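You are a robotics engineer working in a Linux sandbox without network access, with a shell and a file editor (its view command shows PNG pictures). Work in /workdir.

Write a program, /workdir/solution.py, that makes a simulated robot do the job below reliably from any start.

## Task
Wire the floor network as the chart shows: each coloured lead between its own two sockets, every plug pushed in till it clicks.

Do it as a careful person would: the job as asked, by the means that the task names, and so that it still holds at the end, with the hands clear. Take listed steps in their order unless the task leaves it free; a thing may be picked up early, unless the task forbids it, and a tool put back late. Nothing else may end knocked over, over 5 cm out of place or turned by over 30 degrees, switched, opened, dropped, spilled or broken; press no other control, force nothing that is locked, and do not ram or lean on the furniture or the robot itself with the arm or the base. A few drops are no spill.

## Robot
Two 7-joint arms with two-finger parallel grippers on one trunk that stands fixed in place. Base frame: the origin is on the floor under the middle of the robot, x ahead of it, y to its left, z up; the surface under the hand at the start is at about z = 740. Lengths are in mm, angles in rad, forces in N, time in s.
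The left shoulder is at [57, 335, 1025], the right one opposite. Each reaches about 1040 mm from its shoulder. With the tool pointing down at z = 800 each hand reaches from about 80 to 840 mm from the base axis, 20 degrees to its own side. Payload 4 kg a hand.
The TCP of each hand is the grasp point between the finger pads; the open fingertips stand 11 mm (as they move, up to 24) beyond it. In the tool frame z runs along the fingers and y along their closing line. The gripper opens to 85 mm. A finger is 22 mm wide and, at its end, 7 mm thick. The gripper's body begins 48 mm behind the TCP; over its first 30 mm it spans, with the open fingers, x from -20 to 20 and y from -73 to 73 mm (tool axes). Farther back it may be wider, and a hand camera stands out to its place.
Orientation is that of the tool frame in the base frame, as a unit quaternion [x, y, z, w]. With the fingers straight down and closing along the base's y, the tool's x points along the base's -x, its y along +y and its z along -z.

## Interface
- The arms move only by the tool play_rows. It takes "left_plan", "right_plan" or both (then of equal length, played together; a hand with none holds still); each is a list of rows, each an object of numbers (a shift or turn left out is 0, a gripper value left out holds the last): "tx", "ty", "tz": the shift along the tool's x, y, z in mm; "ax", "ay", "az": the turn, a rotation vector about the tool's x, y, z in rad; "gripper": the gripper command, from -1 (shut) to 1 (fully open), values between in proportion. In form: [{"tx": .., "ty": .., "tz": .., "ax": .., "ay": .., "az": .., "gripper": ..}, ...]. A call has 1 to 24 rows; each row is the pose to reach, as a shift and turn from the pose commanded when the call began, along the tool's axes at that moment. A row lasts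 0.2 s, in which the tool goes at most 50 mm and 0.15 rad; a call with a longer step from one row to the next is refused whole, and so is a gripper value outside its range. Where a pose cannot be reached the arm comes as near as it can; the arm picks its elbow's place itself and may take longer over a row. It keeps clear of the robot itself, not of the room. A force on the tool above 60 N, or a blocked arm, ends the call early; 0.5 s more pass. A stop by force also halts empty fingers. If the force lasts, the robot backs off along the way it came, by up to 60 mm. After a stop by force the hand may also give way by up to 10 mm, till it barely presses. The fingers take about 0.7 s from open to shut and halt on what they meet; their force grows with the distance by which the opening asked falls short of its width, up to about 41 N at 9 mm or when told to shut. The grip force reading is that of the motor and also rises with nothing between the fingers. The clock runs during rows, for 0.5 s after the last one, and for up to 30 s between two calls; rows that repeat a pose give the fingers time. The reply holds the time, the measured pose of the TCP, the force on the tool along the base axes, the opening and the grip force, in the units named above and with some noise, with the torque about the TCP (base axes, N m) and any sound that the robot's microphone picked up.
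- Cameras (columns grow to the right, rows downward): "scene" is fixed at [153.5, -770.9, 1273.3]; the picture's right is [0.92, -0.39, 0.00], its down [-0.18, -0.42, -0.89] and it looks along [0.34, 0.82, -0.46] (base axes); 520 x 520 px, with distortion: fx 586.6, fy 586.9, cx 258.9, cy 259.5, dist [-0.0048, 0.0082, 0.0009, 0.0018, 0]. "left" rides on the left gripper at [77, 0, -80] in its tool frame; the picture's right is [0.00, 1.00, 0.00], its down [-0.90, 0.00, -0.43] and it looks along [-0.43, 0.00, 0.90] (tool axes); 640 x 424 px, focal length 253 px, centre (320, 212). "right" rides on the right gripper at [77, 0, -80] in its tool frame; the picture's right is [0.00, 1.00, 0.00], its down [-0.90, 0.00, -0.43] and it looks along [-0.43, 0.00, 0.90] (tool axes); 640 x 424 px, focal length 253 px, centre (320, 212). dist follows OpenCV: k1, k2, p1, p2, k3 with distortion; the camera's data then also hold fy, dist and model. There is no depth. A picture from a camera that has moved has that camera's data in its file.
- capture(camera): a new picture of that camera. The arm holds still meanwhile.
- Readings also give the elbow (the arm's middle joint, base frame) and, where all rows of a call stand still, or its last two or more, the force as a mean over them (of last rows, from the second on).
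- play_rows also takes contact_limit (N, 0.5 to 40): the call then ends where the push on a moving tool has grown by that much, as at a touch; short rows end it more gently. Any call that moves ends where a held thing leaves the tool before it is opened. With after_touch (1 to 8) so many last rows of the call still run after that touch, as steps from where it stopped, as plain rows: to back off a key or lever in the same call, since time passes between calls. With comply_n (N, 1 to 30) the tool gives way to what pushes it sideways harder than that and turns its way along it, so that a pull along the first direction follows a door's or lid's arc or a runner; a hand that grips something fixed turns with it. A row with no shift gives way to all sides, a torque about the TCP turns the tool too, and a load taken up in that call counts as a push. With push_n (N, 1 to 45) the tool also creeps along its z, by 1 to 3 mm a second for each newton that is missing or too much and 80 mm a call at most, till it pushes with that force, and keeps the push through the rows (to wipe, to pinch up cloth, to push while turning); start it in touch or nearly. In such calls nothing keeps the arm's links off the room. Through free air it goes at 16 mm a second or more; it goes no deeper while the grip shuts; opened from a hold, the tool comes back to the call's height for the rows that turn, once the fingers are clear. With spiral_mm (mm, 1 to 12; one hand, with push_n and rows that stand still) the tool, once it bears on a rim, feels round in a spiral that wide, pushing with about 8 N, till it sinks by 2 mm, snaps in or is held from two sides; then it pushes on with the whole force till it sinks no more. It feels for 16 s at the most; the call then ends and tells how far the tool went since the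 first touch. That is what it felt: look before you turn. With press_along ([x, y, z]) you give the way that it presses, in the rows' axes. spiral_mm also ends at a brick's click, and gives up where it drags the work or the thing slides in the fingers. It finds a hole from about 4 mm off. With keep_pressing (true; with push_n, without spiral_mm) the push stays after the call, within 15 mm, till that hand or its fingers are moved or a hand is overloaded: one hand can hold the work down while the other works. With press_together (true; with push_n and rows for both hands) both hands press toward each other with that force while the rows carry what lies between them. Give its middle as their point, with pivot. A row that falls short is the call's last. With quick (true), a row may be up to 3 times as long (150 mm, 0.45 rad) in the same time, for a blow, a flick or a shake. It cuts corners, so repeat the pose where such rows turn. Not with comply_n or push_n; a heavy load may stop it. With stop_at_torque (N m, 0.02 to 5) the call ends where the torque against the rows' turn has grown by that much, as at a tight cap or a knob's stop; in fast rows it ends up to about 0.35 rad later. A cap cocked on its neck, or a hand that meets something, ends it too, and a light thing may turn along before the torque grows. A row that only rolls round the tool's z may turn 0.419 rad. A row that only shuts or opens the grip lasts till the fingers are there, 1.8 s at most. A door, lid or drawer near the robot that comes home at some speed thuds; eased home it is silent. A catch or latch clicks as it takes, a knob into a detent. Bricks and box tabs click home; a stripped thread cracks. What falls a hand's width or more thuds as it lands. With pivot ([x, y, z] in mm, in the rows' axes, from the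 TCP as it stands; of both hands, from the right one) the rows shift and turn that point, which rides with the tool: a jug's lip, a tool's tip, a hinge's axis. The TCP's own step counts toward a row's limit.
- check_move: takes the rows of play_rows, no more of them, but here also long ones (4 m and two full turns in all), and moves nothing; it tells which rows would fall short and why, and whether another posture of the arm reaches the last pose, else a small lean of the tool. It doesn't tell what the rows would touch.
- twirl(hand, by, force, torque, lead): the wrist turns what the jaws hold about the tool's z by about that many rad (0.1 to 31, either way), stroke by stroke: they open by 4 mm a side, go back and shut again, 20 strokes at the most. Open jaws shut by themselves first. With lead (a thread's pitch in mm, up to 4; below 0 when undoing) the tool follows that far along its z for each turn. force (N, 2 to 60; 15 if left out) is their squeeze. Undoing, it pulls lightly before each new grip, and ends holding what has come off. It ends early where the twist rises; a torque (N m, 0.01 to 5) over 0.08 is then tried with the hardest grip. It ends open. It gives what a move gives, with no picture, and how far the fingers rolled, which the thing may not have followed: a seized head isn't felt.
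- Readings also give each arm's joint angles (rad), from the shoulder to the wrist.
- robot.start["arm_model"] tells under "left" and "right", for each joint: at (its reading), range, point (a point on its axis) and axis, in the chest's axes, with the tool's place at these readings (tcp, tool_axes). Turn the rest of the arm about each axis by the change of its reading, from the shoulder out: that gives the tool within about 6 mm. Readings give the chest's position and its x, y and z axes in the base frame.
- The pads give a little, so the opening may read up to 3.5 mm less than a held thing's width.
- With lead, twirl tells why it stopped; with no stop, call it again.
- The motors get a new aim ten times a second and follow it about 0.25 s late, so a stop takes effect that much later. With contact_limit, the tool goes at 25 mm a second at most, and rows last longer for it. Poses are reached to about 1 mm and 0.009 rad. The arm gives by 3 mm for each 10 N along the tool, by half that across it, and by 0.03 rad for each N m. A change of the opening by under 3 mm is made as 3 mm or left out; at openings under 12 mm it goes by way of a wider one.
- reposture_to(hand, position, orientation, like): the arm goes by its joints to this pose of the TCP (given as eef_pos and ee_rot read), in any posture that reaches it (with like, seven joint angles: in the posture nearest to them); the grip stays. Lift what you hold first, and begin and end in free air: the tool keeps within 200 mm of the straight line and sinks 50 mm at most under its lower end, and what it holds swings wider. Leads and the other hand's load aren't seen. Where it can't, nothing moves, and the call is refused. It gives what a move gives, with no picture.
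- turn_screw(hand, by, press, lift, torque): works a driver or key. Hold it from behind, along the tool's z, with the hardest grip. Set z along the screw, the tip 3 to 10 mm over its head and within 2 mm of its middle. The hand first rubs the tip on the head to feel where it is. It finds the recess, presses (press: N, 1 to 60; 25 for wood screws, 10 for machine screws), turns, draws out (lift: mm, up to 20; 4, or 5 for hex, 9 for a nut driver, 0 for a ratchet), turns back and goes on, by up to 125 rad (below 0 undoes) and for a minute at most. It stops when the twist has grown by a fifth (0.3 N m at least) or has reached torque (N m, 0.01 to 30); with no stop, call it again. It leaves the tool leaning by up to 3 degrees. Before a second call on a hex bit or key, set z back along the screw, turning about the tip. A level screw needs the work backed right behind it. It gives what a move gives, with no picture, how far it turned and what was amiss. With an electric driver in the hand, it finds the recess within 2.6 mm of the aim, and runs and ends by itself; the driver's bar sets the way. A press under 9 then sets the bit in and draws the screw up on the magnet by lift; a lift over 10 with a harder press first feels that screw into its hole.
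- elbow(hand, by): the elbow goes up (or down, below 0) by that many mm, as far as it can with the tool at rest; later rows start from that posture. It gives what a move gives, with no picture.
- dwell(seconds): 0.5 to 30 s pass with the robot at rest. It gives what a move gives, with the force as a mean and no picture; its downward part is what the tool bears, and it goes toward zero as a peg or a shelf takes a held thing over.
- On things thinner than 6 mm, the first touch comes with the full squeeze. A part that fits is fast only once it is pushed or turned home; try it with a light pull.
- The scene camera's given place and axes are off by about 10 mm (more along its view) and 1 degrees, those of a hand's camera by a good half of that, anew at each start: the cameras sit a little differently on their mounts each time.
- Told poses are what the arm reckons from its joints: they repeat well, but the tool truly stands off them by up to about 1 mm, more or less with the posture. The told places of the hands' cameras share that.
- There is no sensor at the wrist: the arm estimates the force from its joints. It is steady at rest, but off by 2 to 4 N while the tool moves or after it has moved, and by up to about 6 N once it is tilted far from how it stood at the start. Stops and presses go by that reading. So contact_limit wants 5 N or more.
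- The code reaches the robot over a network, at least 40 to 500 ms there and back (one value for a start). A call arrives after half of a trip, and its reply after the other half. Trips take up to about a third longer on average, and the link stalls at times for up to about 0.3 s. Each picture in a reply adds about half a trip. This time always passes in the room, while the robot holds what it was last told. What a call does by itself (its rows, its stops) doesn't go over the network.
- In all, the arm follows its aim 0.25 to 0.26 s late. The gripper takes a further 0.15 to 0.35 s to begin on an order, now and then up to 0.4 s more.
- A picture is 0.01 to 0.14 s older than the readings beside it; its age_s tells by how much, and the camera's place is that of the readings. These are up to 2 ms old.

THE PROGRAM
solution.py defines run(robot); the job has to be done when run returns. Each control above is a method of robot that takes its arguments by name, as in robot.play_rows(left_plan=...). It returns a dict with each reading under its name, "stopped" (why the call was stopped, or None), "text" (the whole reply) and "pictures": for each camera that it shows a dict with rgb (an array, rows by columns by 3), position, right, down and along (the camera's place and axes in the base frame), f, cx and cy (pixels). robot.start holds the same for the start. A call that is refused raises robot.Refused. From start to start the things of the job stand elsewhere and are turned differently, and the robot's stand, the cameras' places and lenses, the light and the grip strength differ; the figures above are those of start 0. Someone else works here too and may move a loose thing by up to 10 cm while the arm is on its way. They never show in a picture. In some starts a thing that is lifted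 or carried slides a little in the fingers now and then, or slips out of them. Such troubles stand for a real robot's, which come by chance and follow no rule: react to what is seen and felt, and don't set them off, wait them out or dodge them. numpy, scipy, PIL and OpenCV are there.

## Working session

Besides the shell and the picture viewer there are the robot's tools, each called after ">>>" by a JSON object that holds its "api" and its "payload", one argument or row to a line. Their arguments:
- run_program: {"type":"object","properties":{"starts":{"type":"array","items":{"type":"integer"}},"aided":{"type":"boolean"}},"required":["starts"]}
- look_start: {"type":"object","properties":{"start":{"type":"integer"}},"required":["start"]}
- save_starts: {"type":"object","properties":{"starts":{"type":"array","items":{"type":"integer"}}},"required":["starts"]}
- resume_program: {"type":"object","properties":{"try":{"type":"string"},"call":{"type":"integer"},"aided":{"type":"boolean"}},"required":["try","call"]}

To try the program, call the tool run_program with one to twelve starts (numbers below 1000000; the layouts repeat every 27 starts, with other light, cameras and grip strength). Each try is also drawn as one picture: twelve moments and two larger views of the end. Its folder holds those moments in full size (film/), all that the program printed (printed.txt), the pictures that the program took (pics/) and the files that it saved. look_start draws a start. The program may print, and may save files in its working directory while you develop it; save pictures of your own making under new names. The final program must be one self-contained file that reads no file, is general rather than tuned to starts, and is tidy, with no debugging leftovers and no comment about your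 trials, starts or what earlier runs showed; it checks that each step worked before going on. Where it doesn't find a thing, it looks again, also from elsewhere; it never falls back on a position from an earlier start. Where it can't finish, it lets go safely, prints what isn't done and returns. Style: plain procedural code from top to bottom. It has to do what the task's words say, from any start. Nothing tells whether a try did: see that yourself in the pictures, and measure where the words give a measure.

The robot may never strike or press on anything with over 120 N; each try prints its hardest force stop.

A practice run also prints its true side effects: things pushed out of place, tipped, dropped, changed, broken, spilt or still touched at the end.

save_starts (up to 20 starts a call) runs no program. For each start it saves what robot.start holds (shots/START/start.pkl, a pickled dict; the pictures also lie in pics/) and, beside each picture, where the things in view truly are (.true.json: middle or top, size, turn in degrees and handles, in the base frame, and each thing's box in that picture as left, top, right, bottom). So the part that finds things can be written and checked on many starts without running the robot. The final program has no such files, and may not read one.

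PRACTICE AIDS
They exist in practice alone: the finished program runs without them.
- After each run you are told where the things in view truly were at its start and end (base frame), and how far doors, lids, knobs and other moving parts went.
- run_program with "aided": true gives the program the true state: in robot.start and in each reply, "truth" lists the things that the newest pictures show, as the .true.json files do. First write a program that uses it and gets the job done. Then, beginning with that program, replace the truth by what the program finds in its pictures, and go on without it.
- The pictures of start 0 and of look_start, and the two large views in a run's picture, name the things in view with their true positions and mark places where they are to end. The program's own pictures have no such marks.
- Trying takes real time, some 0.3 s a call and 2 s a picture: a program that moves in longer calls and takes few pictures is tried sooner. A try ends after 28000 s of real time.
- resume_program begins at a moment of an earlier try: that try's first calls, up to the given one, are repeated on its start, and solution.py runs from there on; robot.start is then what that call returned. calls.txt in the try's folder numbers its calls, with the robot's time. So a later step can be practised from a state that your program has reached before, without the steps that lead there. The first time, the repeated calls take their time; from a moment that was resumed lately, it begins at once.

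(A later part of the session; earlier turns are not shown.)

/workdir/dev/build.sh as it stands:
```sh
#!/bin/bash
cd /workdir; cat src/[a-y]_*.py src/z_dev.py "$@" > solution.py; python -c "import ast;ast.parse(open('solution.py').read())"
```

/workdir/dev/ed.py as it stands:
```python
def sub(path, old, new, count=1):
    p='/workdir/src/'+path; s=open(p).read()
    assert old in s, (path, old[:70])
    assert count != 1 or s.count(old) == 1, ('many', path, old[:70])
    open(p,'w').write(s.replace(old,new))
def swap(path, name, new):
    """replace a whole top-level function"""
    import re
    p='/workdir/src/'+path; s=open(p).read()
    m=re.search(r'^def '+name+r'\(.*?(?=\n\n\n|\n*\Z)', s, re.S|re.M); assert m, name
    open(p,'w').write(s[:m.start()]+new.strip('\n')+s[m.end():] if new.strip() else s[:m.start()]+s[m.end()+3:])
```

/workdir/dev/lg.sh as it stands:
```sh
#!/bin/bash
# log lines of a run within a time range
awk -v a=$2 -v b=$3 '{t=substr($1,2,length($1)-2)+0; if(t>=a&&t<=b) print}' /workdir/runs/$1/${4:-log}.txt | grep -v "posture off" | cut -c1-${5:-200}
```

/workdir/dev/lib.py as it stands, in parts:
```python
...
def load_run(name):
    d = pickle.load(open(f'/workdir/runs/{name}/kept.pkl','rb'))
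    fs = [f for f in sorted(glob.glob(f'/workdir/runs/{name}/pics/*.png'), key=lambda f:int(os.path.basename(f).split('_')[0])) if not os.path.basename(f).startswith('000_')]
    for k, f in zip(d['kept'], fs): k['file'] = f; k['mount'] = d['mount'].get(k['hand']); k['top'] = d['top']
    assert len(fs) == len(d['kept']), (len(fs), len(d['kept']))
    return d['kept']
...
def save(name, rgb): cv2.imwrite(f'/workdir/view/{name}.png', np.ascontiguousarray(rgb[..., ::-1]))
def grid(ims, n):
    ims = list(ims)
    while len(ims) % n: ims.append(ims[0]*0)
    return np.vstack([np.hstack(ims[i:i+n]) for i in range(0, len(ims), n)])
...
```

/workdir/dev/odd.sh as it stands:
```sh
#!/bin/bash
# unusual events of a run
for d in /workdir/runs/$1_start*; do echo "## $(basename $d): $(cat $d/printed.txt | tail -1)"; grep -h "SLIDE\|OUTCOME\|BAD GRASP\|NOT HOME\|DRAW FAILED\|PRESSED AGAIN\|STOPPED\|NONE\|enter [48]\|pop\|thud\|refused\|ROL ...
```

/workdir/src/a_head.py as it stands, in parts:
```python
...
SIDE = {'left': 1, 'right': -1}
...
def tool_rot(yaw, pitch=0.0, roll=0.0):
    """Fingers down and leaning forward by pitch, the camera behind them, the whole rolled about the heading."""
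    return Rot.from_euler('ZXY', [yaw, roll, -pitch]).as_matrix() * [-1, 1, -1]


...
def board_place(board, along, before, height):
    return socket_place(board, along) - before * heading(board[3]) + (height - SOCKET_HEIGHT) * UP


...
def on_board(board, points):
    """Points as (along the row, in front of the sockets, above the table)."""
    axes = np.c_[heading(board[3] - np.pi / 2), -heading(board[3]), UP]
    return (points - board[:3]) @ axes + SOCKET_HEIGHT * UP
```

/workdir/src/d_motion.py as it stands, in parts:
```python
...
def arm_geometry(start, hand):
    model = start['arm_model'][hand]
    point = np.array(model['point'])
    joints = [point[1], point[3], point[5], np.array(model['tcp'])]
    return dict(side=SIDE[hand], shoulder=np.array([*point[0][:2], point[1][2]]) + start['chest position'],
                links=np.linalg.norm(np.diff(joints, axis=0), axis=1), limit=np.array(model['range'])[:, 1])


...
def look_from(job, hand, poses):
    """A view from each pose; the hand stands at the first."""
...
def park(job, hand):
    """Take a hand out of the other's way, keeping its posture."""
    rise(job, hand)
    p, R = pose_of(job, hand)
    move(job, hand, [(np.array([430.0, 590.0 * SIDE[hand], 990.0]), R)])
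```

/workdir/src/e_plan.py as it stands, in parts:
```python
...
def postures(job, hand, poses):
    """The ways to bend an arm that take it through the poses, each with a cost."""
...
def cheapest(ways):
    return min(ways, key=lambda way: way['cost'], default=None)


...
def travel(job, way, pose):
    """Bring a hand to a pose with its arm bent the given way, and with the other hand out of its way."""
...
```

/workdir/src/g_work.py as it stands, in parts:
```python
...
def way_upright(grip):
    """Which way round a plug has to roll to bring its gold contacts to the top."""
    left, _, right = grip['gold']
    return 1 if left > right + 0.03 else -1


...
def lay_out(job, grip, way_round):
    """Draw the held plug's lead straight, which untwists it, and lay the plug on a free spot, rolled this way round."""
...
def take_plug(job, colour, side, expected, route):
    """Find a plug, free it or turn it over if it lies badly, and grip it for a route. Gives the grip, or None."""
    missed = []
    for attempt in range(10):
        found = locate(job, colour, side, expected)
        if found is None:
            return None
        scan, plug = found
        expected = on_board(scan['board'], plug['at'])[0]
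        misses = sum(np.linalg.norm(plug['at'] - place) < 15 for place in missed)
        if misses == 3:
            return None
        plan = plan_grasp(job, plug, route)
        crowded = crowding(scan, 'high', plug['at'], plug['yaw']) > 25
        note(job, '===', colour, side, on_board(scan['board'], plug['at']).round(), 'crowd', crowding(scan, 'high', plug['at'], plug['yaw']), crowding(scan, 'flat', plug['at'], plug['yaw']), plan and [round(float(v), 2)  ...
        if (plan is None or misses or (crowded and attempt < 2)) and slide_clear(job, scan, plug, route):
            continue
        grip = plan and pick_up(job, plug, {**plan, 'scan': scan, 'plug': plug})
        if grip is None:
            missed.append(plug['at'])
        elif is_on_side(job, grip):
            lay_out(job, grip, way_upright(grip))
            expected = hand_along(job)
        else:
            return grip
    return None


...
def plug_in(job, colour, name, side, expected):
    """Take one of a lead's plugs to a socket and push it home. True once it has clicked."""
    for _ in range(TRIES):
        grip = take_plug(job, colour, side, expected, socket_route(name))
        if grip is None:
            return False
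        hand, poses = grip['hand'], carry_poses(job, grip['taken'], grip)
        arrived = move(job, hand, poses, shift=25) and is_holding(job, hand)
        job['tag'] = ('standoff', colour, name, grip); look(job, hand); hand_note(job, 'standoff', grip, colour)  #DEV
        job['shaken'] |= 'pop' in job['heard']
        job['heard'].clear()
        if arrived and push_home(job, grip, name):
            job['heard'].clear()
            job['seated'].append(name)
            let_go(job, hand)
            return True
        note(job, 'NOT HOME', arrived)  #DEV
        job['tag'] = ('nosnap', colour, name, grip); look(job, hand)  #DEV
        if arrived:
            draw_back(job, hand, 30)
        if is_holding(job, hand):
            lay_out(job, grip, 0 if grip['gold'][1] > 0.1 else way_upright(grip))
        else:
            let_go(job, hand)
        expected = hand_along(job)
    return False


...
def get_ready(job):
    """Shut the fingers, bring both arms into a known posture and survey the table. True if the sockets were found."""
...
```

>>> {"api": "run_program", "payload": {
  "starts": [27,28,30,33,34,35,36,38,59,52,53,47],
  "aided": true
}}

```text
start 27: the program ran to its end; ended at 801 s after 446 calls; force stops 0; side effects: none; picture: runs/022_start27/film.png
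truly, at the start (base frame, mm): red lead middle [363.0, 169.0, 743.0]; red plug middle [346.0, 436.0, 747.0], turned 4.0 degrees; red plug middle [371.0, -98.0, 747.0], turned 179.0 degrees; green lead middle [402.0, -46.0, 743.0]; green plug middle [385.0, 222.0, 747.0], turned 2.0 degrees; green plug middle [405.0, -313.0, 747.0], turned 179.0 degrees; yellow lead middle [523.0, -58.0, 743.0]; yellow plug middle [529.0, 209.0, 747.0], turned -1.0 degrees; yellow plug middle [517.0, -326.0, 747.0], turned 179.0 degrees; blue lead middle [460.0, 66.0, 743.0]; blue plug middle [416.0, 330.0, 747.0], turned 9.0 degrees; blue plug middle [504.0, -198.0, 747.0], turned -171.0 degrees; white lead middle [498.0, 151.0, 743.0]; white plug middle [491.0, 419.0, 747.0], turned 1.0 degrees; white plug middle [505.0, -116.0, 747.0], turned -179.0 degrees; wiring chart middle [813.0, 288.0, 862.0], turned -86.0 degrees
truly, at the end (base frame, mm): red lead middle [445.0, 230.0, 761.0]; red plug middle [559.0, 375.0, 782.0], turned -86.0 degrees; red plug middle [580.0, 99.0, 782.0], turned -86.0 degrees; green lead middle [433.0, 244.0, 761.0]; green plug middle [561.0, 343.0, 782.0], turned -85.0 degrees; green plug middle [575.0, 163.0, 782.0], turned -86.0 degrees; yellow lead middle [454.0, -53.0, 760.0]; yellow plug middle [587.0, 4.0, 782.0], turned -86.0 degrees; yellow plug middle [595.0, -105.0, 782.0], turned -86.0 degrees; blue lead middle [443.0, 157.0, 758.0]; blue plug middle [566.0, 280.0, 782.0], turned -86.0 degrees; blue plug middle [582.0, 68.0, 782.0], turned -86.0 degrees; white lead middle [437.0, 171.0, 759.0]; white plug middle [569.0, 248.0, 782.0], turned -86.0 degrees; white plug middle [577.0, 131.0, 782.0], turned -86.0 degrees
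All plugs have clicked home.

start 28: the program ran to its end; ended at 823 s after 469 calls; force stops 0; side effects: none; picture: runs/022_start28/film.png
truly, at the start (base frame, mm): red lead middle [484.0, 307.0, 743.0]; red plug middle [491.0, 574.0, 747.0], turned -1.0 degrees; red plug middle [479.0, 39.0, 747.0], turned 179.0 degrees; green lead middle [525.0, 84.0, 743.0]; green plug middle [492.0, 350.0, 747.0], turned 7.0 degrees; green plug middle [558.0, -181.0, 747.0], turned -173.0 degrees; yellow lead middle [601.0, 18.0, 743.0]; yellow plug middle [546.0, 280.0, 747.0], turned 12.0 degrees; yellow plug middle [656.0, -243.0, 747.0], turned -168.0 degrees; blue lead middle [682.0, 324.0, 743.0]; blue plug middle [661.0, 591.0, 747.0], turned 5.0 degrees; blue plug middle [703.0, 57.0, 747.0], turned -175.0 degrees; white lead middle [648.0, 178.0, 743.0]; white plug middle [624.0, 445.0, 747.0], turned 5.0 degrees; white plug middle [671.0, -88.0, 747.0], turned -175.0 degrees
truly, at the end (base frame, mm): red lead middle [572.0, 277.0, 763.0]; red plug middle [680.0, 427.0, 782.0], turned -83.0 degrees; red plug middle [713.0, 152.0, 782.0], turned -84.0 degrees; green lead middle [561.0, 289.0, 759.0]; green plug middle [684.0, 395.0, 782.0], turned -83.0 degrees; green plug middle [705.0, 216.0, 782.0], turned -84.0 degrees; yellow lead middle [594.0, -5.0, 760.0]; yellow plug middle [724.0, 57.0, 782.0], turned -83.0 degrees; yellow plug middle [737.0, -51.0, 782.0], turned -83.0 degrees; blue lead middle [574.0, 202.0, 758.0]; blue plug middle [691.0, 332.0, 782.0], turned -83.0 degrees; blue plug middle [716.0, 121.0, 781.0], turned -83.0 degrees; white lead middle [567.0, 216.0, 760.0]; white plug middle [695.0, 300.0, 782.0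], turned -83.0 degrees; white plug middle [709.0, 184.0, 782.0], turned -83.0 degrees
All plugs have clicked home.

start 30: the program ran to its end; ended at 672 s after 407 calls; force stops 0; side effects: none; picture: runs/022_start30/film.png
truly, at the start (base frame, mm): red lead middle [412.0, 95.0, 743.0]; red plug middle [483.0, 352.0, 747.0], turned -13.0 degrees; red plug middle [343.0, -164.0, 747.0], turned 165.0 degrees; green lead middle [402.0, -10.0, 743.0]; green plug middle [445.0, 255.0, 747.0], turned -6.0 degrees; green plug middle [357.0, -274.0, 747.0], turned 170.0 degrees; yellow lead middle [416.0, -117.0, 743.0]; yellow plug middle [499.0, 134.0, 747.0], turned -29.0 degrees; yellow plug middle [379.0, -381.0, 747.0], turned 175.0 degrees; blue lead middle [523.0, 86.0, 743.0]; blue plug middle [603.0, 341.0, 747.0], turned -17.0 degrees; blue plug middle [447.0, -171.0, 747.0], turned 163.0 degrees; white lead middle [522.0, -115.0, 743.0]; white plug middle [563.0, 150.0, 747.0], turned -10.0 degrees; white plug middle [483.0, -379.0, 747.0], turned 171.0 degrees; separator leaflet middle [767.0, -288.0, 873.0], turned 82.0 degrees
truly, at the end (base frame, mm): red lead middle [482.0, 146.0, 761.0]; red plug middle [624.0, 265.0, 782.0], turned -98.0 degrees; red plug middle [586.0, -9.0, 782.0], turned -98.0 degrees; green lead middle [474.0, 162.0, 761.0]; green plug middle [620.0, 233.0, 782.0], turned -99.0 degrees; green plug middle [595.0, 54.0, 782.0], turned -98.0 degrees; yellow lead middle [431.0, -132.0, 760.0]; yellow plug middle [573.0, -105.0, 782.0], turned -98.0 degrees; yellow plug middle [558.0, -212.0, 782.0], turned -98.0 degrees; blue lead middle [472.0, 84.0, 759.0]; blue plug middle [611.0, 170.0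, 782.0], turned -98.0 degrees; blue plug middle [582.0, -41.0, 782.0], turned -98.0 degrees; white lead middle [462.0, 77.0, 759.0]; white plug middle [607.0, 138.0, 782.0], turned -98.0 degrees; white plug middle [590.0, 22.0, 782.0], turned -98.0 degrees
All plugs have clicked home.

start 33: the program ran to its end; ended at 691 s after 458 calls; force stops 0; side effects: none; picture: runs/022_start33/film.png
truly, at the start (base frame, mm): red lead middle [408.0, 133.0, 743.0]; red plug middle [465.0, 394.0, 747.0], turned -12.0 degrees; red plug middle [361.0, -130.0, 747.0], turned 170.0 degrees; green lead middle [437.0, 41.0, 744.0]; green plug middle [415.0, 306.0, 747.0], turned 6.0 degrees; green plug middle [422.0, -224.0, 747.0], turned 168.0 degrees; yellow lead middle [419.0, 66.0, 744.0]; yellow plug middle [473.0, 327.0, 747.0], turned -10.0 degrees; yellow plug middle [375.0, -197.0, 747.0], turned 176.0 degrees; blue lead middle [579.0, 149.0, 743.0]; blue plug middle [585.0, 416.0, 747.0], turned -1.0 degrees; blue plug middle [574.0, -118.0, 747.0], turned 179.0 degrees; white lead middle [540.0, 5.0, 743.0]; white plug middle [535.0, 273.0, 747.0], turned 1.0 degrees; white plug middle [545.0, -262.0, 747.0], turned -179.0 degrees; separator leaflet middle [821.0, -231.0, 873.0], turned 88.0 degrees
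truly, at the end (base frame, mm): red lead middle [492.0, 174.0, 763.0]; red plug middle [622.0, 305.0, 782.0], turned -92.0 degrees; red plug middle [612.0, 28.0, 782.0], turned -92.0 degrees; green lead middle [490.0, 160.0, 760.0]; green plug middle [620.0, 273.0, 782.0], turned -92.0 degrees; green plug middle [614.0, 92.0, 782.0], turned -92.0 degrees; yellow lead middle [470.0, -110.0, 760.0]; yellow plug middle [608.0, -68.0, 782.0], turned -92.0 degrees; yellow plug middle [605.0, -177.0, 782.0], turned -92.0 degrees; blue lead middle [482.0, 105.0, 758.0]; blue plug middle [618.0, 209.0, 782.0], turned -92.0 degrees; blue plug middle [611.0, -4.0, 782.0], turned -92.0 degrees; white lead middle [481.0, 94.0, 760.0]; white plug middle [617.0, 177.0, 782.0], turned -92.0 degrees; white plug middle [613.0, 60.0, 782.0], turned -91.0 degrees
All plugs have clicked home.

start 34: the program ran to its end; ended at 708 s after 414 calls; force stops 0; side effects: none; picture: runs/022_start34/film.png
truly, at the start (base frame, mm): red lead middle [373.0, 337.0, 743.0]; red plug middle [361.0, 604.0, 747.0], turned 2.0 degrees; red plug middle [386.0, 70.0, 747.0], turned -178.0 degrees; green lead middle [412.0, 227.0, 744.0]; green plug middle [324.0, 473.0, 747.0], turned 34.0 degrees; green plug middle [442.0, -37.0, 747.0], turned -175.0 degrees; yellow lead middle [555.0, -16.0, 743.0]; yellow plug middle [552.0, 250.0, 747.0], turned 9.0 degrees; yellow plug middle [562.0, -282.0, 747.0], turned -174.0 degrees; blue lead middle [519.0, 286.0, 744.0]; blue plug middle [513.0, 554.0, 747.0], turned 2.0 degrees; blue plug middle [505.0, 20.0, 747.0], turned 169.0 degrees; white lead middle [541.0, 76.0, 744.0]; white plug middle [483.0, 336.0, 747.0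], turned 12.0 degrees; white plug middle [597.0, -184.0, 747.0], turned -169.0 degrees; wiring chart middle [777.0, 443.0, 862.0], turned -70.0 degrees
truly, at the end (base frame, mm): red lead middle [447.0, 299.0, 763.0]; red plug middle [540.0, 457.0, 782.0], turned -78.0 degrees; red plug middle [599.0, 187.0, 782.0], turned -78.0 degrees; green lead middle [436.0, 305.0, 759.0]; green plug middle [547.0, 426.0, 782.0], turned -78.0 degrees; green plug middle [585.0, 249.0, 782.0], turned -78.0 degrees; yellow lead middle [495.0, 18.0, 760.0]; yellow plug middle [619.0, 92.0, 782.0], turned -78.0 degrees; yellow plug middle [642.0, -14.0, 782.0], turned -78.0 degrees; blue lead middle [454.0, 230.0, 759.0]; blue plug middle [561.0, 363.0, 782.0], turned -78.0 degrees; blue plug middle [605.0, 155.0, 782.0], turned -78.0 degrees; white lead middle [452.0, 226.0, 759.0]; white plug middle [567.0, 332.0, 782.0], turned -77.0 degrees; white plug middle [592.0, 218.0, 782.0], turned -78.0 degrees; wiring chart middle [777.0, 443.0, 862.0], turned -70.0 degrees
All plugs have clicked home.

start 35: the program ran to its end; ended at 627 s after 409 calls; force stops 0; side effects: none; picture: runs/022_start35/film.png
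truly, at the start (base frame, mm): red lead middle [351.0, 182.0, 743.0]; red plug middle [341.0, 450.0, 747.0], turned 2.0 degrees; red plug middle [362.0, -85.0, 747.0], turned -178.0 degrees; green lead middle [395.0, 66.0, 743.0]; green plug middle [384.0, 333.0, 747.0], turned 3.0 degrees; green plug middle [407.0, -202.0, 747.0], turned -178.0 degrees; yellow lead middle [466.0, -27.0, 743.0]; yellow plug middle [428.0, 235.0, 747.0], turned -3.0 degrees; yellow plug middle [538.0, -283.0, 747.0], turned -164.0 degrees; blue lead middle [513.0, 209.0, 743.0]; blue plug middle [451.0, 469.0, 747.0], turned 13.0 degrees; blue plug middle [575.0, -51.0, 747.0], turned -167.0 degrees; white lead middle [491.0, 97.0, 743.0]; white plug middle [493.0, 364.0, 747.0], turned -5.0 degrees; white plug middle [515.0, -169.0, 747.0], turned -170.0 degrees; wiring chart middle [765.0, 325.0, 862.0], turned -85.0 degrees
truly, at the end (base frame, mm): red lead middle [432.0, 239.0, 763.0]; red plug middle [534.0, 390.0, 782.0], turned -81.0 degrees; red plug middle [578.0, 117.0, 782.0], turned -81.0 degrees; green lead middle [425.0, 235.0, 759.0]; green plug middle [539.0, 358.0, 782.0], turned -80.0 degrees; green plug middle [568.0, 180.0, 782.0], turned -81.0 degrees; yellow lead middle [466.0, -46.0, 760.0]; yellow plug middle [593.0, 22.0, 782.0], turned -81.0 degrees; yellow plug middle [610.0, -86.0, 782.0], turned -81.0 degrees; blue lead middle [438.0, 163.0, 758.0]; blue plug middle [549.0, 295.0, 782.0], turned -81.0 degrees; blue plug middle [583.0, 85.0, 782.0], turned -81.0 degrees; white lead middle [434.0, 164.0, 760.0]; white plug middle [554.0, 264.0, 782.0], turned -81.0 degrees; white plug middle [573.0, 148.0, 782.0], turned -81.0 degrees
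All plugs have clicked home.

start 36: the program ran to its end; ended at 745 s after 474 calls; force stops 0; side effects: none; picture: runs/022_start36/film.png
truly, at the start (base frame, mm): red lead middle [462.0, 269.0, 743.0]; red plug middle [440.0, 536.0, 747.0], turned 5.0 degrees; red plug middle [482.0, 3.0, 747.0], turned -175.0 degrees; green lead middle [451.0, 90.0, 743.0]; green plug middle [402.0, 352.0, 747.0], turned 11.0 degrees; green plug middle [500.0, -173.0, 747.0], turned -169.0 degrees; yellow lead middle [529.0, 31.0, 743.0]; yellow plug middle [486.0, 294.0, 747.0], turned 3.0 degrees; yellow plug middle [593.0, -229.0, 747.0], turned -166.0 degrees; blue lead middle [613.0, 311.0, 743.0]; blue plug middle [553.0, 571.0, 747.0], turned 13.0 degrees; blue plug middle [674.0, 50.0, 747.0], turned -167.0 degrees; white lead middle [614.0, 140.0, 743.0]; white plug middle [551.0, 399.0, 747.0], turned 19.0 degrees; white plug middle [648.0, -125.0, 747.0], turned -175.0 degrees
truly, at the end (base frame, mm): red lead middle [517.0, 296.0, 759.0]; red plug middle [604.0, 463.0, 782.0], turned -76.0 degrees; red plug middle [668.0, 193.0, 782.0], turned -77.0 degrees; green lead middle [501.0, 313.0, 761.0]; green plug middle [612.0, 432.0, 782.0], turned -76.0 degrees; green plug middle [654.0, 255.0, 782.0], turned -76.0 degrees; yellow lead middle [568.0, 22.0, 760.0]; yellow plug middle [690.0, 100.0, 782.0], turned -77.0 degrees; yellow plug middle [715.0, -6.0, 782.0], turned -77.0 degrees; blue lead middle [529.0, 222.0, 758.0]; blue plug middle [627.0, 369.0, 782.0], turned -77.0 degrees; blue plug middle [676.0, 162.0, 782.0], turned -76.0 degrees; white lead middle [515.0, 243.0, 760.0]; white plug middle [634.0, 338.0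, 782.0], turned -77.0 degrees; white plug middle [661.0, 224.0, 782.0], turned -76.0 degrees
All plugs have clicked home.

start 38: the program ran to its end; ended at 642 s after 420 calls; force stops 0; side effects: none; picture: runs/022_start38/film.png
truly, at the start (base frame, mm): red lead middle [523.0, 262.0, 743.0]; red plug middle [484.0, 526.0, 747.0], turned 8.0 degrees; red plug middle [563.0, -3.0, 747.0], turned -171.0 degrees; green lead middle [455.0, 36.0, 743.0]; green plug middle [419.0, 301.0, 747.0], turned 8.0 degrees; green plug middle [491.0, -229.0, 747.0], turned -172.0 degrees; yellow lead middle [526.0, -49.0, 743.0]; yellow plug middle [473.0, 213.0, 747.0], turned 11.0 degrees; yellow plug middle [578.0, -311.0, 747.0], turned -169.0 degrees; blue lead middle [567.0, 165.0, 743.0]; blue plug middle [526.0, 429.0, 747.0], turned 5.0 degrees; blue plug middle [626.0, -96.0, 747.0], turned -163.0 degrees; white lead middle [608.0, 22.0, 743.0]; white plug middle [604.0, 290.0, 747.0], turned 1.0 degrees; white plug middle [611.0, -246.0, 747.0], turned -179.0 degrees; separator leaflet middle [882.0, -212.0, 873.0], turned 93.0 degrees
truly, at the end (base frame, mm): red lead middle [526.0, 146.0, 757.0]; red plug middle [638.0, 304.0, 782.0], turned -87.0 degrees; red plug middle [652.0, 27.0, 782.0], turned -86.0 degrees; green lead middle [509.0, 173.0, 760.0]; green plug middle [640.0, 272.0, 782.0], turned -87.0 degrees; green plug middle [649.0, 92.0, 782.0], turned -87.0 degrees; yellow lead middle [522.0, -121.0, 760.0]; yellow plug middle [657.0, -68.0, 782.0], turned -87.0 degrees; yellow plug middle [662.0, -177.0, 782.0], turned -87.0 degrees; blue lead middle [517.0, 109.0, 759.0]; blue plug middle [643.0, 208.0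, 782.0], turned -87.0 degrees; blue plug middle [653.0, -4.0, 782.0], turned -87.0 degrees; white lead middle [516.0, 85.0, 760.0]; white plug middle [644.0, 176.0, 782.0], turned -87.0 degrees; white plug middle [650.0, 59.0, 782.0], turned -86.0 degrees
All plugs have clicked home.

start 59: the program ran to its end; ended at 628 s after 412 calls; force stops 0; side effects: none; picture: runs/022_start59/film.png
truly, at the start (base frame, mm): red lead middle [313.0, 116.0, 743.0]; red plug middle [283.0, 382.0, 747.0], turned 6.0 degrees; red plug middle [342.0, -150.0, 747.0], turned -174.0 degrees; green lead middle [373.0, -128.0, 743.0]; green plug middle [363.0, 139.0, 747.0], turned 2.0 degrees; green plug middle [383.0, -395.0, 747.0], turned -178.0 degrees; yellow lead middle [438.0, -50.0, 745.0]; yellow plug middle [378.0, 210.0, 747.0], turned 13.0 degrees; yellow plug middle [496.0, -310.0, 747.0], turned -165.0 degrees; blue lead middle [405.0, 84.0, 744.0]; blue plug middle [327.0, 340.0, 747.0], turned 16.0 degrees; blue plug middle [479.0, -173.0, 747.0], turned -164.0 degrees; white lead middle [547.0, 171.0, 743.0]; white plug middle [524.0, 437.0, 747.0], turned 5.0 degrees; white plug middle [570.0, -96.0, 747.0], turned -175.0 degrees
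truly, at the end (base frame, mm): red lead middle [429.0, 166.0, 760.0]; red plug middle [537.0, 317.0, 782.0], turned -83.0 degrees; red plug middle [569.0, 42.0, 782.0], turned -84.0 degrees; green lead middle [417.0, 177.0, 760.0]; green plug middle [540.0, 286.0, 782.0], turned -84.0 degrees; green plug middle [561.0, 106.0, 782.0], turned -83.0 degrees; yellow lead middle [450.0, -132.0, 760.0]; yellow plug middle [579.0, -53.0, 782.0], turned -83.0 degrees; yellow plug middle [592.0, -162.0, 782.0], turned -83.0 degrees; blue lead middle [462.0, 53.0, 765.0]; blue plug middle [548.0, 222.0, 782.0], turned -83.0 degrees; blue plug middle [572.0, 10.0, 782.0], turned -83.0 degrees; white lead middle [433.0, 82.0, 757.0]; white plug middle [552.0, 190.0, 782.0], turned -83.0 degrees; white plug middle [565.0, 74.0, 782.0], turned -82.0 degrees
All plugs have clicked home.

start 52: the program ran to its end; ended at 769 s after 547 calls; force stops 0; side effects: none; picture: runs/022_start52/film.png
truly, at the start (base frame, mm): red lead middle [332.0, 147.0, 743.0]; red plug middle [317.0, 414.0, 747.0], turned 3.0 degrees; red plug middle [348.0, -120.0, 747.0], turned -176.0 degrees; green lead middle [398.0, -99.0, 743.0]; green plug middle [370.0, 165.0, 747.0], turned -4.0 degrees; green plug middle [458.0, -359.0, 747.0], turned -166.0 degrees; yellow lead middle [489.0, -64.0, 748.0]; yellow plug middle [395.0, 183.0, 747.0], turned -49.0 degrees; yellow plug middle [623.0, -295.0, 747.0], turned -91.0 degrees; blue lead middle [516.0, -10.0, 743.0]; blue plug middle [501.0, 257.0, 747.0], turned 2.0 degrees; blue plug middle [525.0, -277.0, 747.0], turned -177.0 degrees; white lead middle [498.0, -57.0, 744.0]; white plug middle [461.0, 199.0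, 747.0], turned -11.0 degrees; white plug middle [567.0, -311.0, 747.0], turned -173.0 degrees; wiring chart middle [728.0, 298.0, 862.0], turned -77.0 degrees
truly, at the end (base frame, mm): red lead middle [416.0, 153.0, 763.0]; red plug middle [510.0, 311.0, 782.0], turned -78.0 degrees; red plug middle [569.0, 41.0, 782.0], turned -78.0 degrees; green lead middle [408.0, 151.0, 759.0]; green plug middle [517.0, 280.0, 782.0], turned -77.0 degrees; green plug middle [555.0, 103.0, 782.0], turned -76.0 degrees; yellow lead middle [467.0, -136.0, 763.0]; yellow plug middle [590.0, -53.0, 782.0], turned 102.0 degrees; yellow plug middle [613.0, -159.0, 782.0], turned 102.0 degrees; blue lead middle [429.0, 78.0, 758.0]; blue plug middle [530.0, 217.0, 782.0], turned -77.0 degrees; blue plug middle [576.0, 10.0, 782.0], turned -77.0 degrees; white lead middle [424.0, 76.0, 759.0]; white plug middle [537.0, 186.0, 782.0], turned -77.0 degrees; white plug middle [562.0, 72.0, 782.0], turned -77.0 degrees; wiring chart middle [728.0, 298.0, 862.0], turned -77.0 degrees
All plugs have clicked home.

start 53: the program ran to its end; ended at 798 s after 419 calls; force stops 0; side effects: none; picture: runs/022_start53/film.png
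truly, at the start (base frame, mm): red lead middle [453.0, 195.0, 744.0]; red plug middle [417.0, 459.0, 747.0], turned 9.0 degrees; red plug middle [459.0, -69.0, 747.0], turned 171.0 degrees; green lead middle [469.0, 79.0, 745.0]; green plug middle [405.0, 336.0, 747.0], turned 20.0 degrees; green plug middle [494.0, -186.0, 747.0], turned -179.0 degrees; yellow lead middle [522.0, 41.0, 743.0]; yellow plug middle [469.0, 303.0, 747.0], turned 11.0 degrees; yellow plug middle [575.0, -221.0, 747.0], turned -169.0 degrees; blue lead middle [531.0, 182.0, 743.0]; blue plug middle [496.0, 447.0, 747.0], turned 8.0 degrees; blue plug middle [567.0, -83.0, 747.0], turned -172.0 degrees; white lead middle [619.0, 149.0, 743.0]; white plug middle [561.0, 410.0, 747.0], turned 12.0 degrees; white plug middle [676.0, -112.0, 747.0], turned -168.0 degrees
truly, at the end (base frame, mm): red lead middle [514.0, 281.0, 762.0]; red plug middle [619.0, 432.0, 782.0], turned -82.0 degrees; red plug middle [657.0, 158.0, 782.0], turned -83.0 degrees; green lead middle [508.0, 271.0, 760.0]; green plug middle [623.0, 400.0, 782.0], turned -81.0 degrees; green plug middle [648.0, 221.0, 782.0], turned -82.0 degrees; yellow lead middle [541.0, -3.0, 760.0]; yellow plug middle [670.0, 63.0, 782.0], turned -82.0 degrees; yellow plug middle [685.0, -45.0, 782.0], turned -82.0 degrees; blue lead middle [516.0, 211.0, 760.0]; blue plug middle [632.0, 337.0, 782.0], turned -82.0 degrees; blue plug middle [661.0, 126.0, 782.0], turned -82.0 degrees; white lead middle [520.0, 198.0, 758.0]; white plug middle [636.0, 305.0, 782.0], turned -82.0 degrees; white plug middle [652.0, 189.0, 782.0], turned -82.0 degrees
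All plugs have clicked home.

start 47: the program ran to its end; ended at 669 s after 432 calls; force stops 0; side effects: none; picture: runs/022_start47/film.png
truly, at the start (base frame, mm): red lead middle [371.0, 129.0, 743.0]; red plug middle [380.0, 396.0, 747.0], turned -2.0 degrees; red plug middle [363.0, -139.0, 747.0], turned 178.0 degrees; green lead middle [523.0, -142.0, 743.0]; green plug middle [592.0, 115.0, 747.0], turned -10.0 degrees; green plug middle [465.0, -401.0, 747.0], turned 176.0 degrees; yellow lead middle [516.0, -142.0, 744.0]; yellow plug middle [483.0, 123.0, 747.0], turned 7.0 degrees; yellow plug middle [551.0, -407.0, 747.0], turned -172.0 degrees; blue lead middle [539.0, 124.0, 744.0]; blue plug middle [587.0, 387.0, 747.0], turned -6.0 degrees; blue plug middle [453.0, -126.0, 747.0], turned 150.0 degrees; white lead middle [556.0, -28.0, 745.0]; white plug middle [548.0, 231.0, 747.0], turned -16.0 degrees; white plug middle [585.0, -289.0, 747.0], turned 174.0 degrees; wiring chart middle [835.0, 216.0, 862.0], turned -92.0 degrees
truly, at the end (base frame, mm): red lead middle [500.0, 176.0, 760.0]; red plug middle [629.0, 310.0, 782.0], turned -91.0 degrees; red plug middle [620.0, 33.0, 782.0], turned -92.0 degrees; green lead middle [510.0, 149.0, 762.0]; green plug middle [628.0, 278.0, 782.0], turned -92.0 degrees; green plug middle [622.0, 96.0, 782.0], turned -90.0 degrees; yellow lead middle [478.0, -104.0, 760.0]; yellow plug middle [616.0, -63.0, 782.0], turned -92.0 degrees; yellow plug middle [612.0, -172.0, 782.0], turned -92.0 degrees; blue lead middle [492.0, 100.0, 759.0]; blue plug middle [626.0, 214.0, 782.0], turned -92.0 degrees; blue plug middle [618.0, 1.0, 782.0], turned -91.0 degrees;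 white lead middle [512.0, 77.0, 758.0]; white plug middle [625.0, 182.0, 782.0], turned -92.0 degrees; white plug middle [621.0, 65.0, 782.0], turned -91.0 degrees
All plugs have clicked home.
```

```bash
cd /workdir && sort -k2 -n /tmp/mem.txt | tail -1; dev/odd.sh 022 60; dev/lg.sh 022_start52 440 800 log 170 | grep -v "HEARD\|scan"
```

```text
00:49:23 2806 20 16 295 16 287 16 224 15 237 15 280 16 256 15 225 16 233 15 227 16 229 16 237 15 248
## 022_start27: All plugs have clicked home.
[101] enter 4 [1.0, -8.1, 1.2] F [-1.0, 2.0, -0.0] w 14.4|[289] SLIDE ([175.0, 207.0, 28.0], [175.0, 167.0, 28.0])|[371] SLIDE ([240.0, 102.0, 28.0], [228.0, 38.0, 28.0])|[402] SLIDE ([221.0, 75.0, 28.0], [242.0, 109.0, 28.0])|
## 022_start28: All plugs have clicked home.
[65] SLIDE ([-229.0, 66.0, 28.0], [-262.0, 122.0, 28.0])|[199] SLIDE ([-149.0, 201.0, 28.0], [-149.0, 161.0, 28.0])|[509] SLIDE ([179.0, 44.0, 28.0], [161.0, 79.0, 28.0])|[724] SLIDE ([534.0, 75.0, 28.0], [509.0, 106.0, 28.0])|
## 022_start30: All plugs have clicked home.
[45] SLIDE ([-81.0, 57.0, 28.0], [-115.0, 113.0, 28.0])|
## 022_start33: All plugs have clicked home.
[61] STOPPED stopped in row 5 (left hand): the held thing le|[61] NOT HOME False|[366] SLIDE ([102.0, 265.0, 28.0], [95.0, 170.0, 28.0])|[439] SLIDE ([216.0, 41.0, 28.0], [192.0, 73.0, 28.0])|
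## 022_start34: All plugs have clicked home.
[108] SLIDE ([-306.0, 27.0, 28.0], [-285.0, 88.0, 28.0])|
## 022_start35: All plugs have clicked home.
[75] enter 4 [1.2, -8.2, 2.2] F [1.0, -1.0, -1.0] w 14.5|[373] SLIDE ([217.0, 42.0, 28.0], [195.0, 75.0, 28.0])|
## 022_start36: All plugs have clicked home.
[53] SLIDE ([-143.0, 72.0, 28.0], [-160.0, 108.0, 28.0])|[114] enter 4 [2.6, -7.0, -0.9] F [-0.0, 0.0, 1.0] w 14.4|[260] SLIDE ([137.0, 250.0, 28.0], [162.0, 122.0, 28.0])|[286] SLIDE ([161.0, 141.0, 28.0], [135.0, 200.0, 28.0])|[498] SLIDE ([229.0, 33.0, 28.0], [193.0, 86.0, 28.0])|
## 022_start38: All plugs have clicked home.
[39] SLIDE ([-191.0, 48.0, 28.0], [-212.0, 82.0, 28.0])|[304] SLIDE ([267.0, 52.0, 28.0], [231.0, 69.0, 28.0])|
## 022_start47: All plugs have clicked home.
[88] SLIDE ([-281.0, 61.0, 28.0], [-264.0, 97.0, 28.0])|[174] SLIDE ([-7.0, 49.0, 28.0], [7.0, 86.0, 28.0])|[337] enter 4 [1.1, -8.3, -2.4] F [1.0, 0.0, 2.0] w 14.3|
## 022_start52: All plugs have clicked home.
[83] SLIDE ([-153.0, 39.0, 28.0], [-161.0, 78.0, 28.0])|[151] SLIDE ([-93.0, 192.0, 28.0], [-54.0, 203.0, 28.0])|[465] ROLL -1 [[446.48, 235.0, 50.0, -1.43, 0.0], [446.48, 2|[516] ROLL -1 [[478.63, 210.0, 50.0, -1.53, 0.0], [478.63, 2|[562] ROLL -1 [[499.13, 135.0, 50.0, -1.43, 0.0], [471.13, 1|[568] STOPPED stopped in row 5 (right hand): the held thing |[692] SLIDE ([528.0, 70.0, 28.0], [504.0, 102.0, 28.0])|
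## 022_start53: All plugs have clicked home.
[339] enter 4 [-1.5, -7.2, -0.3] F [0.0, 0.0, 1.0] w 14.4|[367] SLIDE ([263.0, 40.0, 28.0], [252.0, 78.0, 28.0])|[695] enter 4 [-0.3, -6.0, -0.4] F [-1.0, 1.0, -1.0] w 14.4|
## 022_start59: All plugs have clicked home.
[262] SLIDE ([226.0, 41.0, 28.0], [209.0, 77.0, 28.0])|
[449] === yellow -1 [310.0, 54.0, 6.0] crowd 0.0 0.09 ['right', 0.5, True, 0.1, 0.25]
[460] close yellow [308.0, 52.0, 8.0] -55 fit 0.89 [0.89, 0.89, 0.6, 0.01, -0.04] err [1.0, 1.3, 0.2, 11, 0]
[463] short by 1.22 flanked False gold [0.02, -0.0, 0.05]
[465] grasped w 13.7 tip err [1.6, 0.0, -0.2] tilt 0
[465] ROLL -1 [[446.48, 235.0, 50.0, -1.43, 0.0], [446.48, 235.0, 50.0, -1.43, -0.92], [446.48, 235.0, 16.0, -1.43, -0.92]]
[498] === yellow -1 [419.0, 254.0, 7.0] crowd 0.0 0.38 ['right', 0.5, True, 1.05, 0.25]
[510] close yellow [418.0, 251.0, 8.0] -93 fit 0.84 [0.84, 0.84, 0.4, -0.01, 0.05] err [3.4, -0.6, 0.2, -173, 0]
[514] short by 0.95 flanked False gold [0.0, 0.0, 0.01]
[516] grasped w 13.7 tip err [39.5, 0.0, -9.8] tilt 0
[516] ROLL -1 [[478.63, 210.0, 50.0, -1.53, 0.0], [478.63, 210.0, 50.0, -1.53, -0.92], [478.63, 210.0, 16.0, -1.53, -0.92]]
[543] === yellow -1 [444.0, 220.0, 7.0] crowd 0.0 0.64 ['right', 0.5, True, 0.69, 0.25]
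[557] close yellow [443.0, 217.0, 8.0] -92 fit 0.8 [0.81, 0.8, 0.3, -0.02, -0.03] err [3.9, -1.0, 0.2, -173, 0]
[560] short by 0.69 flanked False gold [0.02, -0.01, 0.01]
[562] grasped w 13.7 tip err [48.6, 0.0, -12.5] tilt 0
[562] ROLL -1 [[499.13, 135.0, 50.0, -1.43, 0.0], [471.13, 135.0, 50.0, -0.86, -0.92], [471.13, 135.0, 16.0, -0.86, -0.92]]
[568] STOPPED stopped in row 5 (right hand): the held thing left the tool; the commanded pose is now the measured one
[592] === yellow -1 [443.0, 146.0, 7.0] crowd 0.0 0.23 ['right', 0.5, True, 0.38, 0.25]
[606] close yellow [442.0, 144.0, 8.0] -87 fit 0.83 [0.84, 0.83, 0.5, 0.0, 0.06] err [3.4, -0.4, 0.2, -180, -1]
[610] short by 0.3 flanked False gold [-0.01, -0.02, -0.01]
[612] grasped w 14.4 tip err [49.2, 0.0, -13.1] tilt 1
[644] === yellow 1 [135.0, 100.0, 7.0] crowd 0.0 0.0 ['right', 0.7, True, 0.16, 0.25]
[657] close yellow [134.0, 98.0, 8.0] 65 fit 0.92 [0.93, 0.92, 0.1, 0.02, 0.09] err [3.8, 1.9, 0.2, -180, 0]
[662] short by 0.83 flanked False gold [-0.01, -0.01, -0.0]
[663] grasped w 14.4 tip err [48.4, 0.0, -12.1] tilt 0
[667] standoff w 14.4 tip err [49.2, 0.0, -12.3] tilt 0
[671] enter 0 [-0.3, -9.1, -0.5] F [-10.0, -3.0, 5.0] w 14.4
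[673] press 26 [0. 0.] [-0.3, -13.9, -0.4] F [-25.0, -6.0, 9.0] w 14.4
[676] eased [-0.4, -14.0, -0.3] F [-3.0, 0.0, 1.0] w 14.4
[692] === yellow -1 [565.0, 56.0, 6.0] crowd 51.1 0.99 ['right', 0.5, True, 0.15, 0.25]
[692] SLIDE ([528.0, 70.0, 28.0], [504.0, 102.0, 28.0])
[703] touched at -0.09
[716] === yellow -1 [541.0, 88.0, 6.0] crowd 0.0 0.18 ['right', 0.5, True, 0.25, 0.25]
[728] close yellow [540.0, 86.0, 8.0] -67 fit 0.83 [0.83, 0.83, 0.4, -0.0, -0.03] err [3.0, -1.0, 0.2, 180, -1]
[732] short by 0.95 flanked False gold [0.0, -0.03, -0.02]
[734] grasped w 14.4 tip err [48.8, 0.0, -12.7] tilt 1
[739] standoff w 14.4 tip err [48.5, 0.0, -13.4] tilt 1
[743] enter 0 [-0.5, -8.6, -1.3] F [-12.0, -1.0, 3.0] w 14.4
[745] press 26 [0. 0.] [-0.7, -13.3, -1.1] F [-26.0, -4.0, 7.0] w 14.4
[747] eased [-0.8, -13.3, -1.0] F [-4.0, 1.0, 1.0] w 14.4
[765] seat HUB UP 1.0
[765] seat MODEM LAN 1.0
[765] seat ROOM 206 1.0
[765] seat HUB 2 1.0
[765] seat ROOM 205 1.0
[765] seat HUB 4 1.0
[765] seat ROOM 203 1.0
[765] seat HUB 1 1.0
[765] seat ROOM 202 1.0
[765] seat HUB 3 1.0
```

```bash
cd /workdir && cat > /tmp/e.py <<'EOF'
exec(open('/workdir/dev/ed.py').read())
sub('g_work.py', "    missed = []\n", "    missed, way_round = [], 0\n")
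sub('g_work.py', '''            lay_out(job, grip, way_upright(grip))
''', '''            way_round = -way_round or way_upright(grip)  # a lead's twist that undid one roll helps the opposite one
            lay_out(job, grip, way_round)
''')
sub('g_work.py', "lay_out(job, grip, 0 if grip['gold'][1] > 0.1 else way_upright(grip))", "lay_out(job, grip, 0)")
EOF
python /tmp/e.py; dev/build.sh; cat > /tmp/t.py <<'EOF'
exec(open('/workdir/dev/lib.py').read())
import json
B=pickle.load(open('/workdir/data/boards.pkl','rb'))
for n in sorted(B):
    out={}
    for f in glob.glob(f'/workdir/shots/{n}/pics/*.true.json'):
        d=json.load(open(f)); d=d if isinstance(d,list) else d.get('things',d)
        for t in d:
            if 'chart' in t['name'] or 'leaflet' in t['name']: out[t['name'][:6]]=(on_board(B[n],np.array(t['centre'])).round().tolist(), round(t['yaw']-np.degrees(B[n][3])), t['size'])
    print(n,out)
ks=load_run('022_start52')
ims=[cv2.imread(k['file'])[...,::-1] for k in ks[2:4]]
s=cv2.resize(cv2.imread('/workdir/runs/022_start52/pics/000_scene.png')[...,::-1],None,fx=2,fy=2,interpolation=cv2.INTER_CUBIC)[200:624,0:640]
save('a',grid(ims+[s],2))
EOF
python /tmp/t.py
```

```text
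0 {'wiring': ([-139.0, -235.0, 123.0], -90, [380.0, 169.0, 244.0])}
1 {}
2 {}
3 {}
4 {'wiring': ([-149.0, -198.0, 121.0], -90, [380.0, 169.0, 244.0])}
5 {'separa': ([283.0, -206.0, 133.0], 91, [420.0, 193.0, 265.0])}
6 {}
7 {'wiring': ([-182.0, -216.0, 123.0], -82, [380.0, 169.0, 244.0])}
8 {'wiring': ([-143.0, -206.0, 123.0], -94, [380.0, 169.0, 244.0])}
9 {'wiring': ([-159.0, -216.0, 124.0], -94, [380.0, 169.0, 244.0])}
10 {'wiring': ([-184.0, -206.0, 122.0], -86, [380.0, 169.0, 244.0])}
11 {}
12 {'separa': ([281.0, -206.0, 134.0], 90, [420.0, 193.0, 265.0])}
13 {'separa': ([282.0, -207.0, 133.0], 90, [420.0, 193.0, 265.0])}
14 {'separa': ([281.0, -206.0, 134.0], 90, [420.0, 193.0, 265.0])}
15 {}
16 {'separa': ([282.0, -208.0, 134.0], 90, [420.0, 193.0, 265.0])}
17 {'wiring': ([-200.0, -213.0, 122.0], -86, [380.0, 169.0, 244.0])}
18 {'wiring': ([-196.0, -208.0, 123.0], -82, [380.0, 169.0, 244.0])}
19 {}
20 {'wiring': ([-158.0, -197.0, 122.0], -90, [380.0, 169.0, 244.0])}
21 {}
22 {'wiring': ([-183.0, -215.0, 123.0], -86, [380.0, 169.0, 244.0])}
23 {}
24 {'wiring': ([-150.0, -201.0, 123.0], -91, [380.0, 169.0, 244.0])}
```

View /workdir/view/a.png

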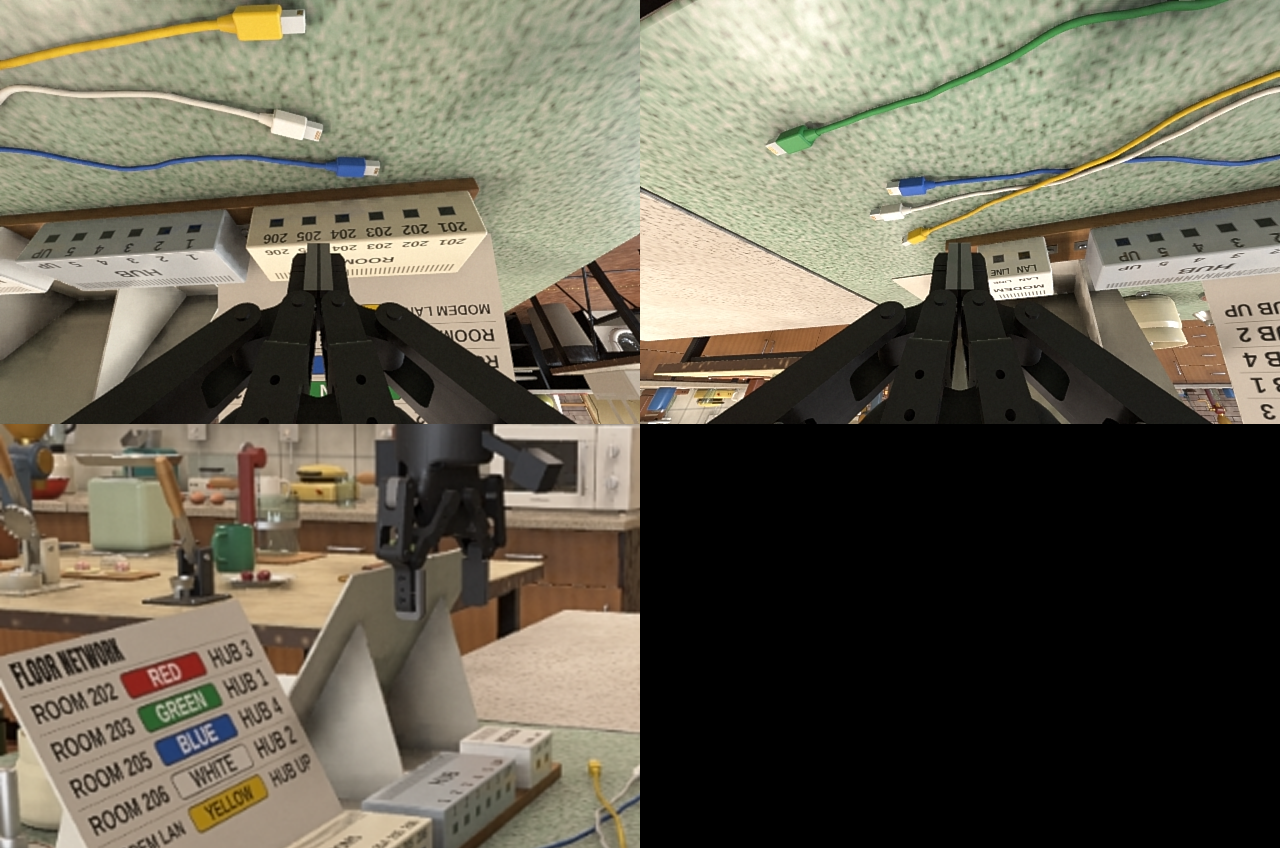

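```bash
cd /workdir && cat > dev/x_chart.py <<'EOF'


def run(robot):
    job = dict(robot=robot, now=robot.start, arm={hand: arm_geometry(robot.start, hand) for hand in SIDE},
               hand='left', mount={}, board={}, seated=[], heard=[], shaken=False)
    get_ready(job)
    board = job['board']['left']
    poses = [(board_place(board, along, before, height), tool_rot(board[3], 0.8)) for along, before, height in ((-170, -70, 335), (-200, -100, 320), (-140, -100, 320))]
    way = cheapest(postures(job, 'left', poses))
    print(way, travel(job, way, poses[0]))
    job['tag'] = ('chart',)
    look_from(job, 'left', poses)
    park(job, 'left')
EOF
dev/build.sh dev/x_chart.py
```

```text
(no output)
```

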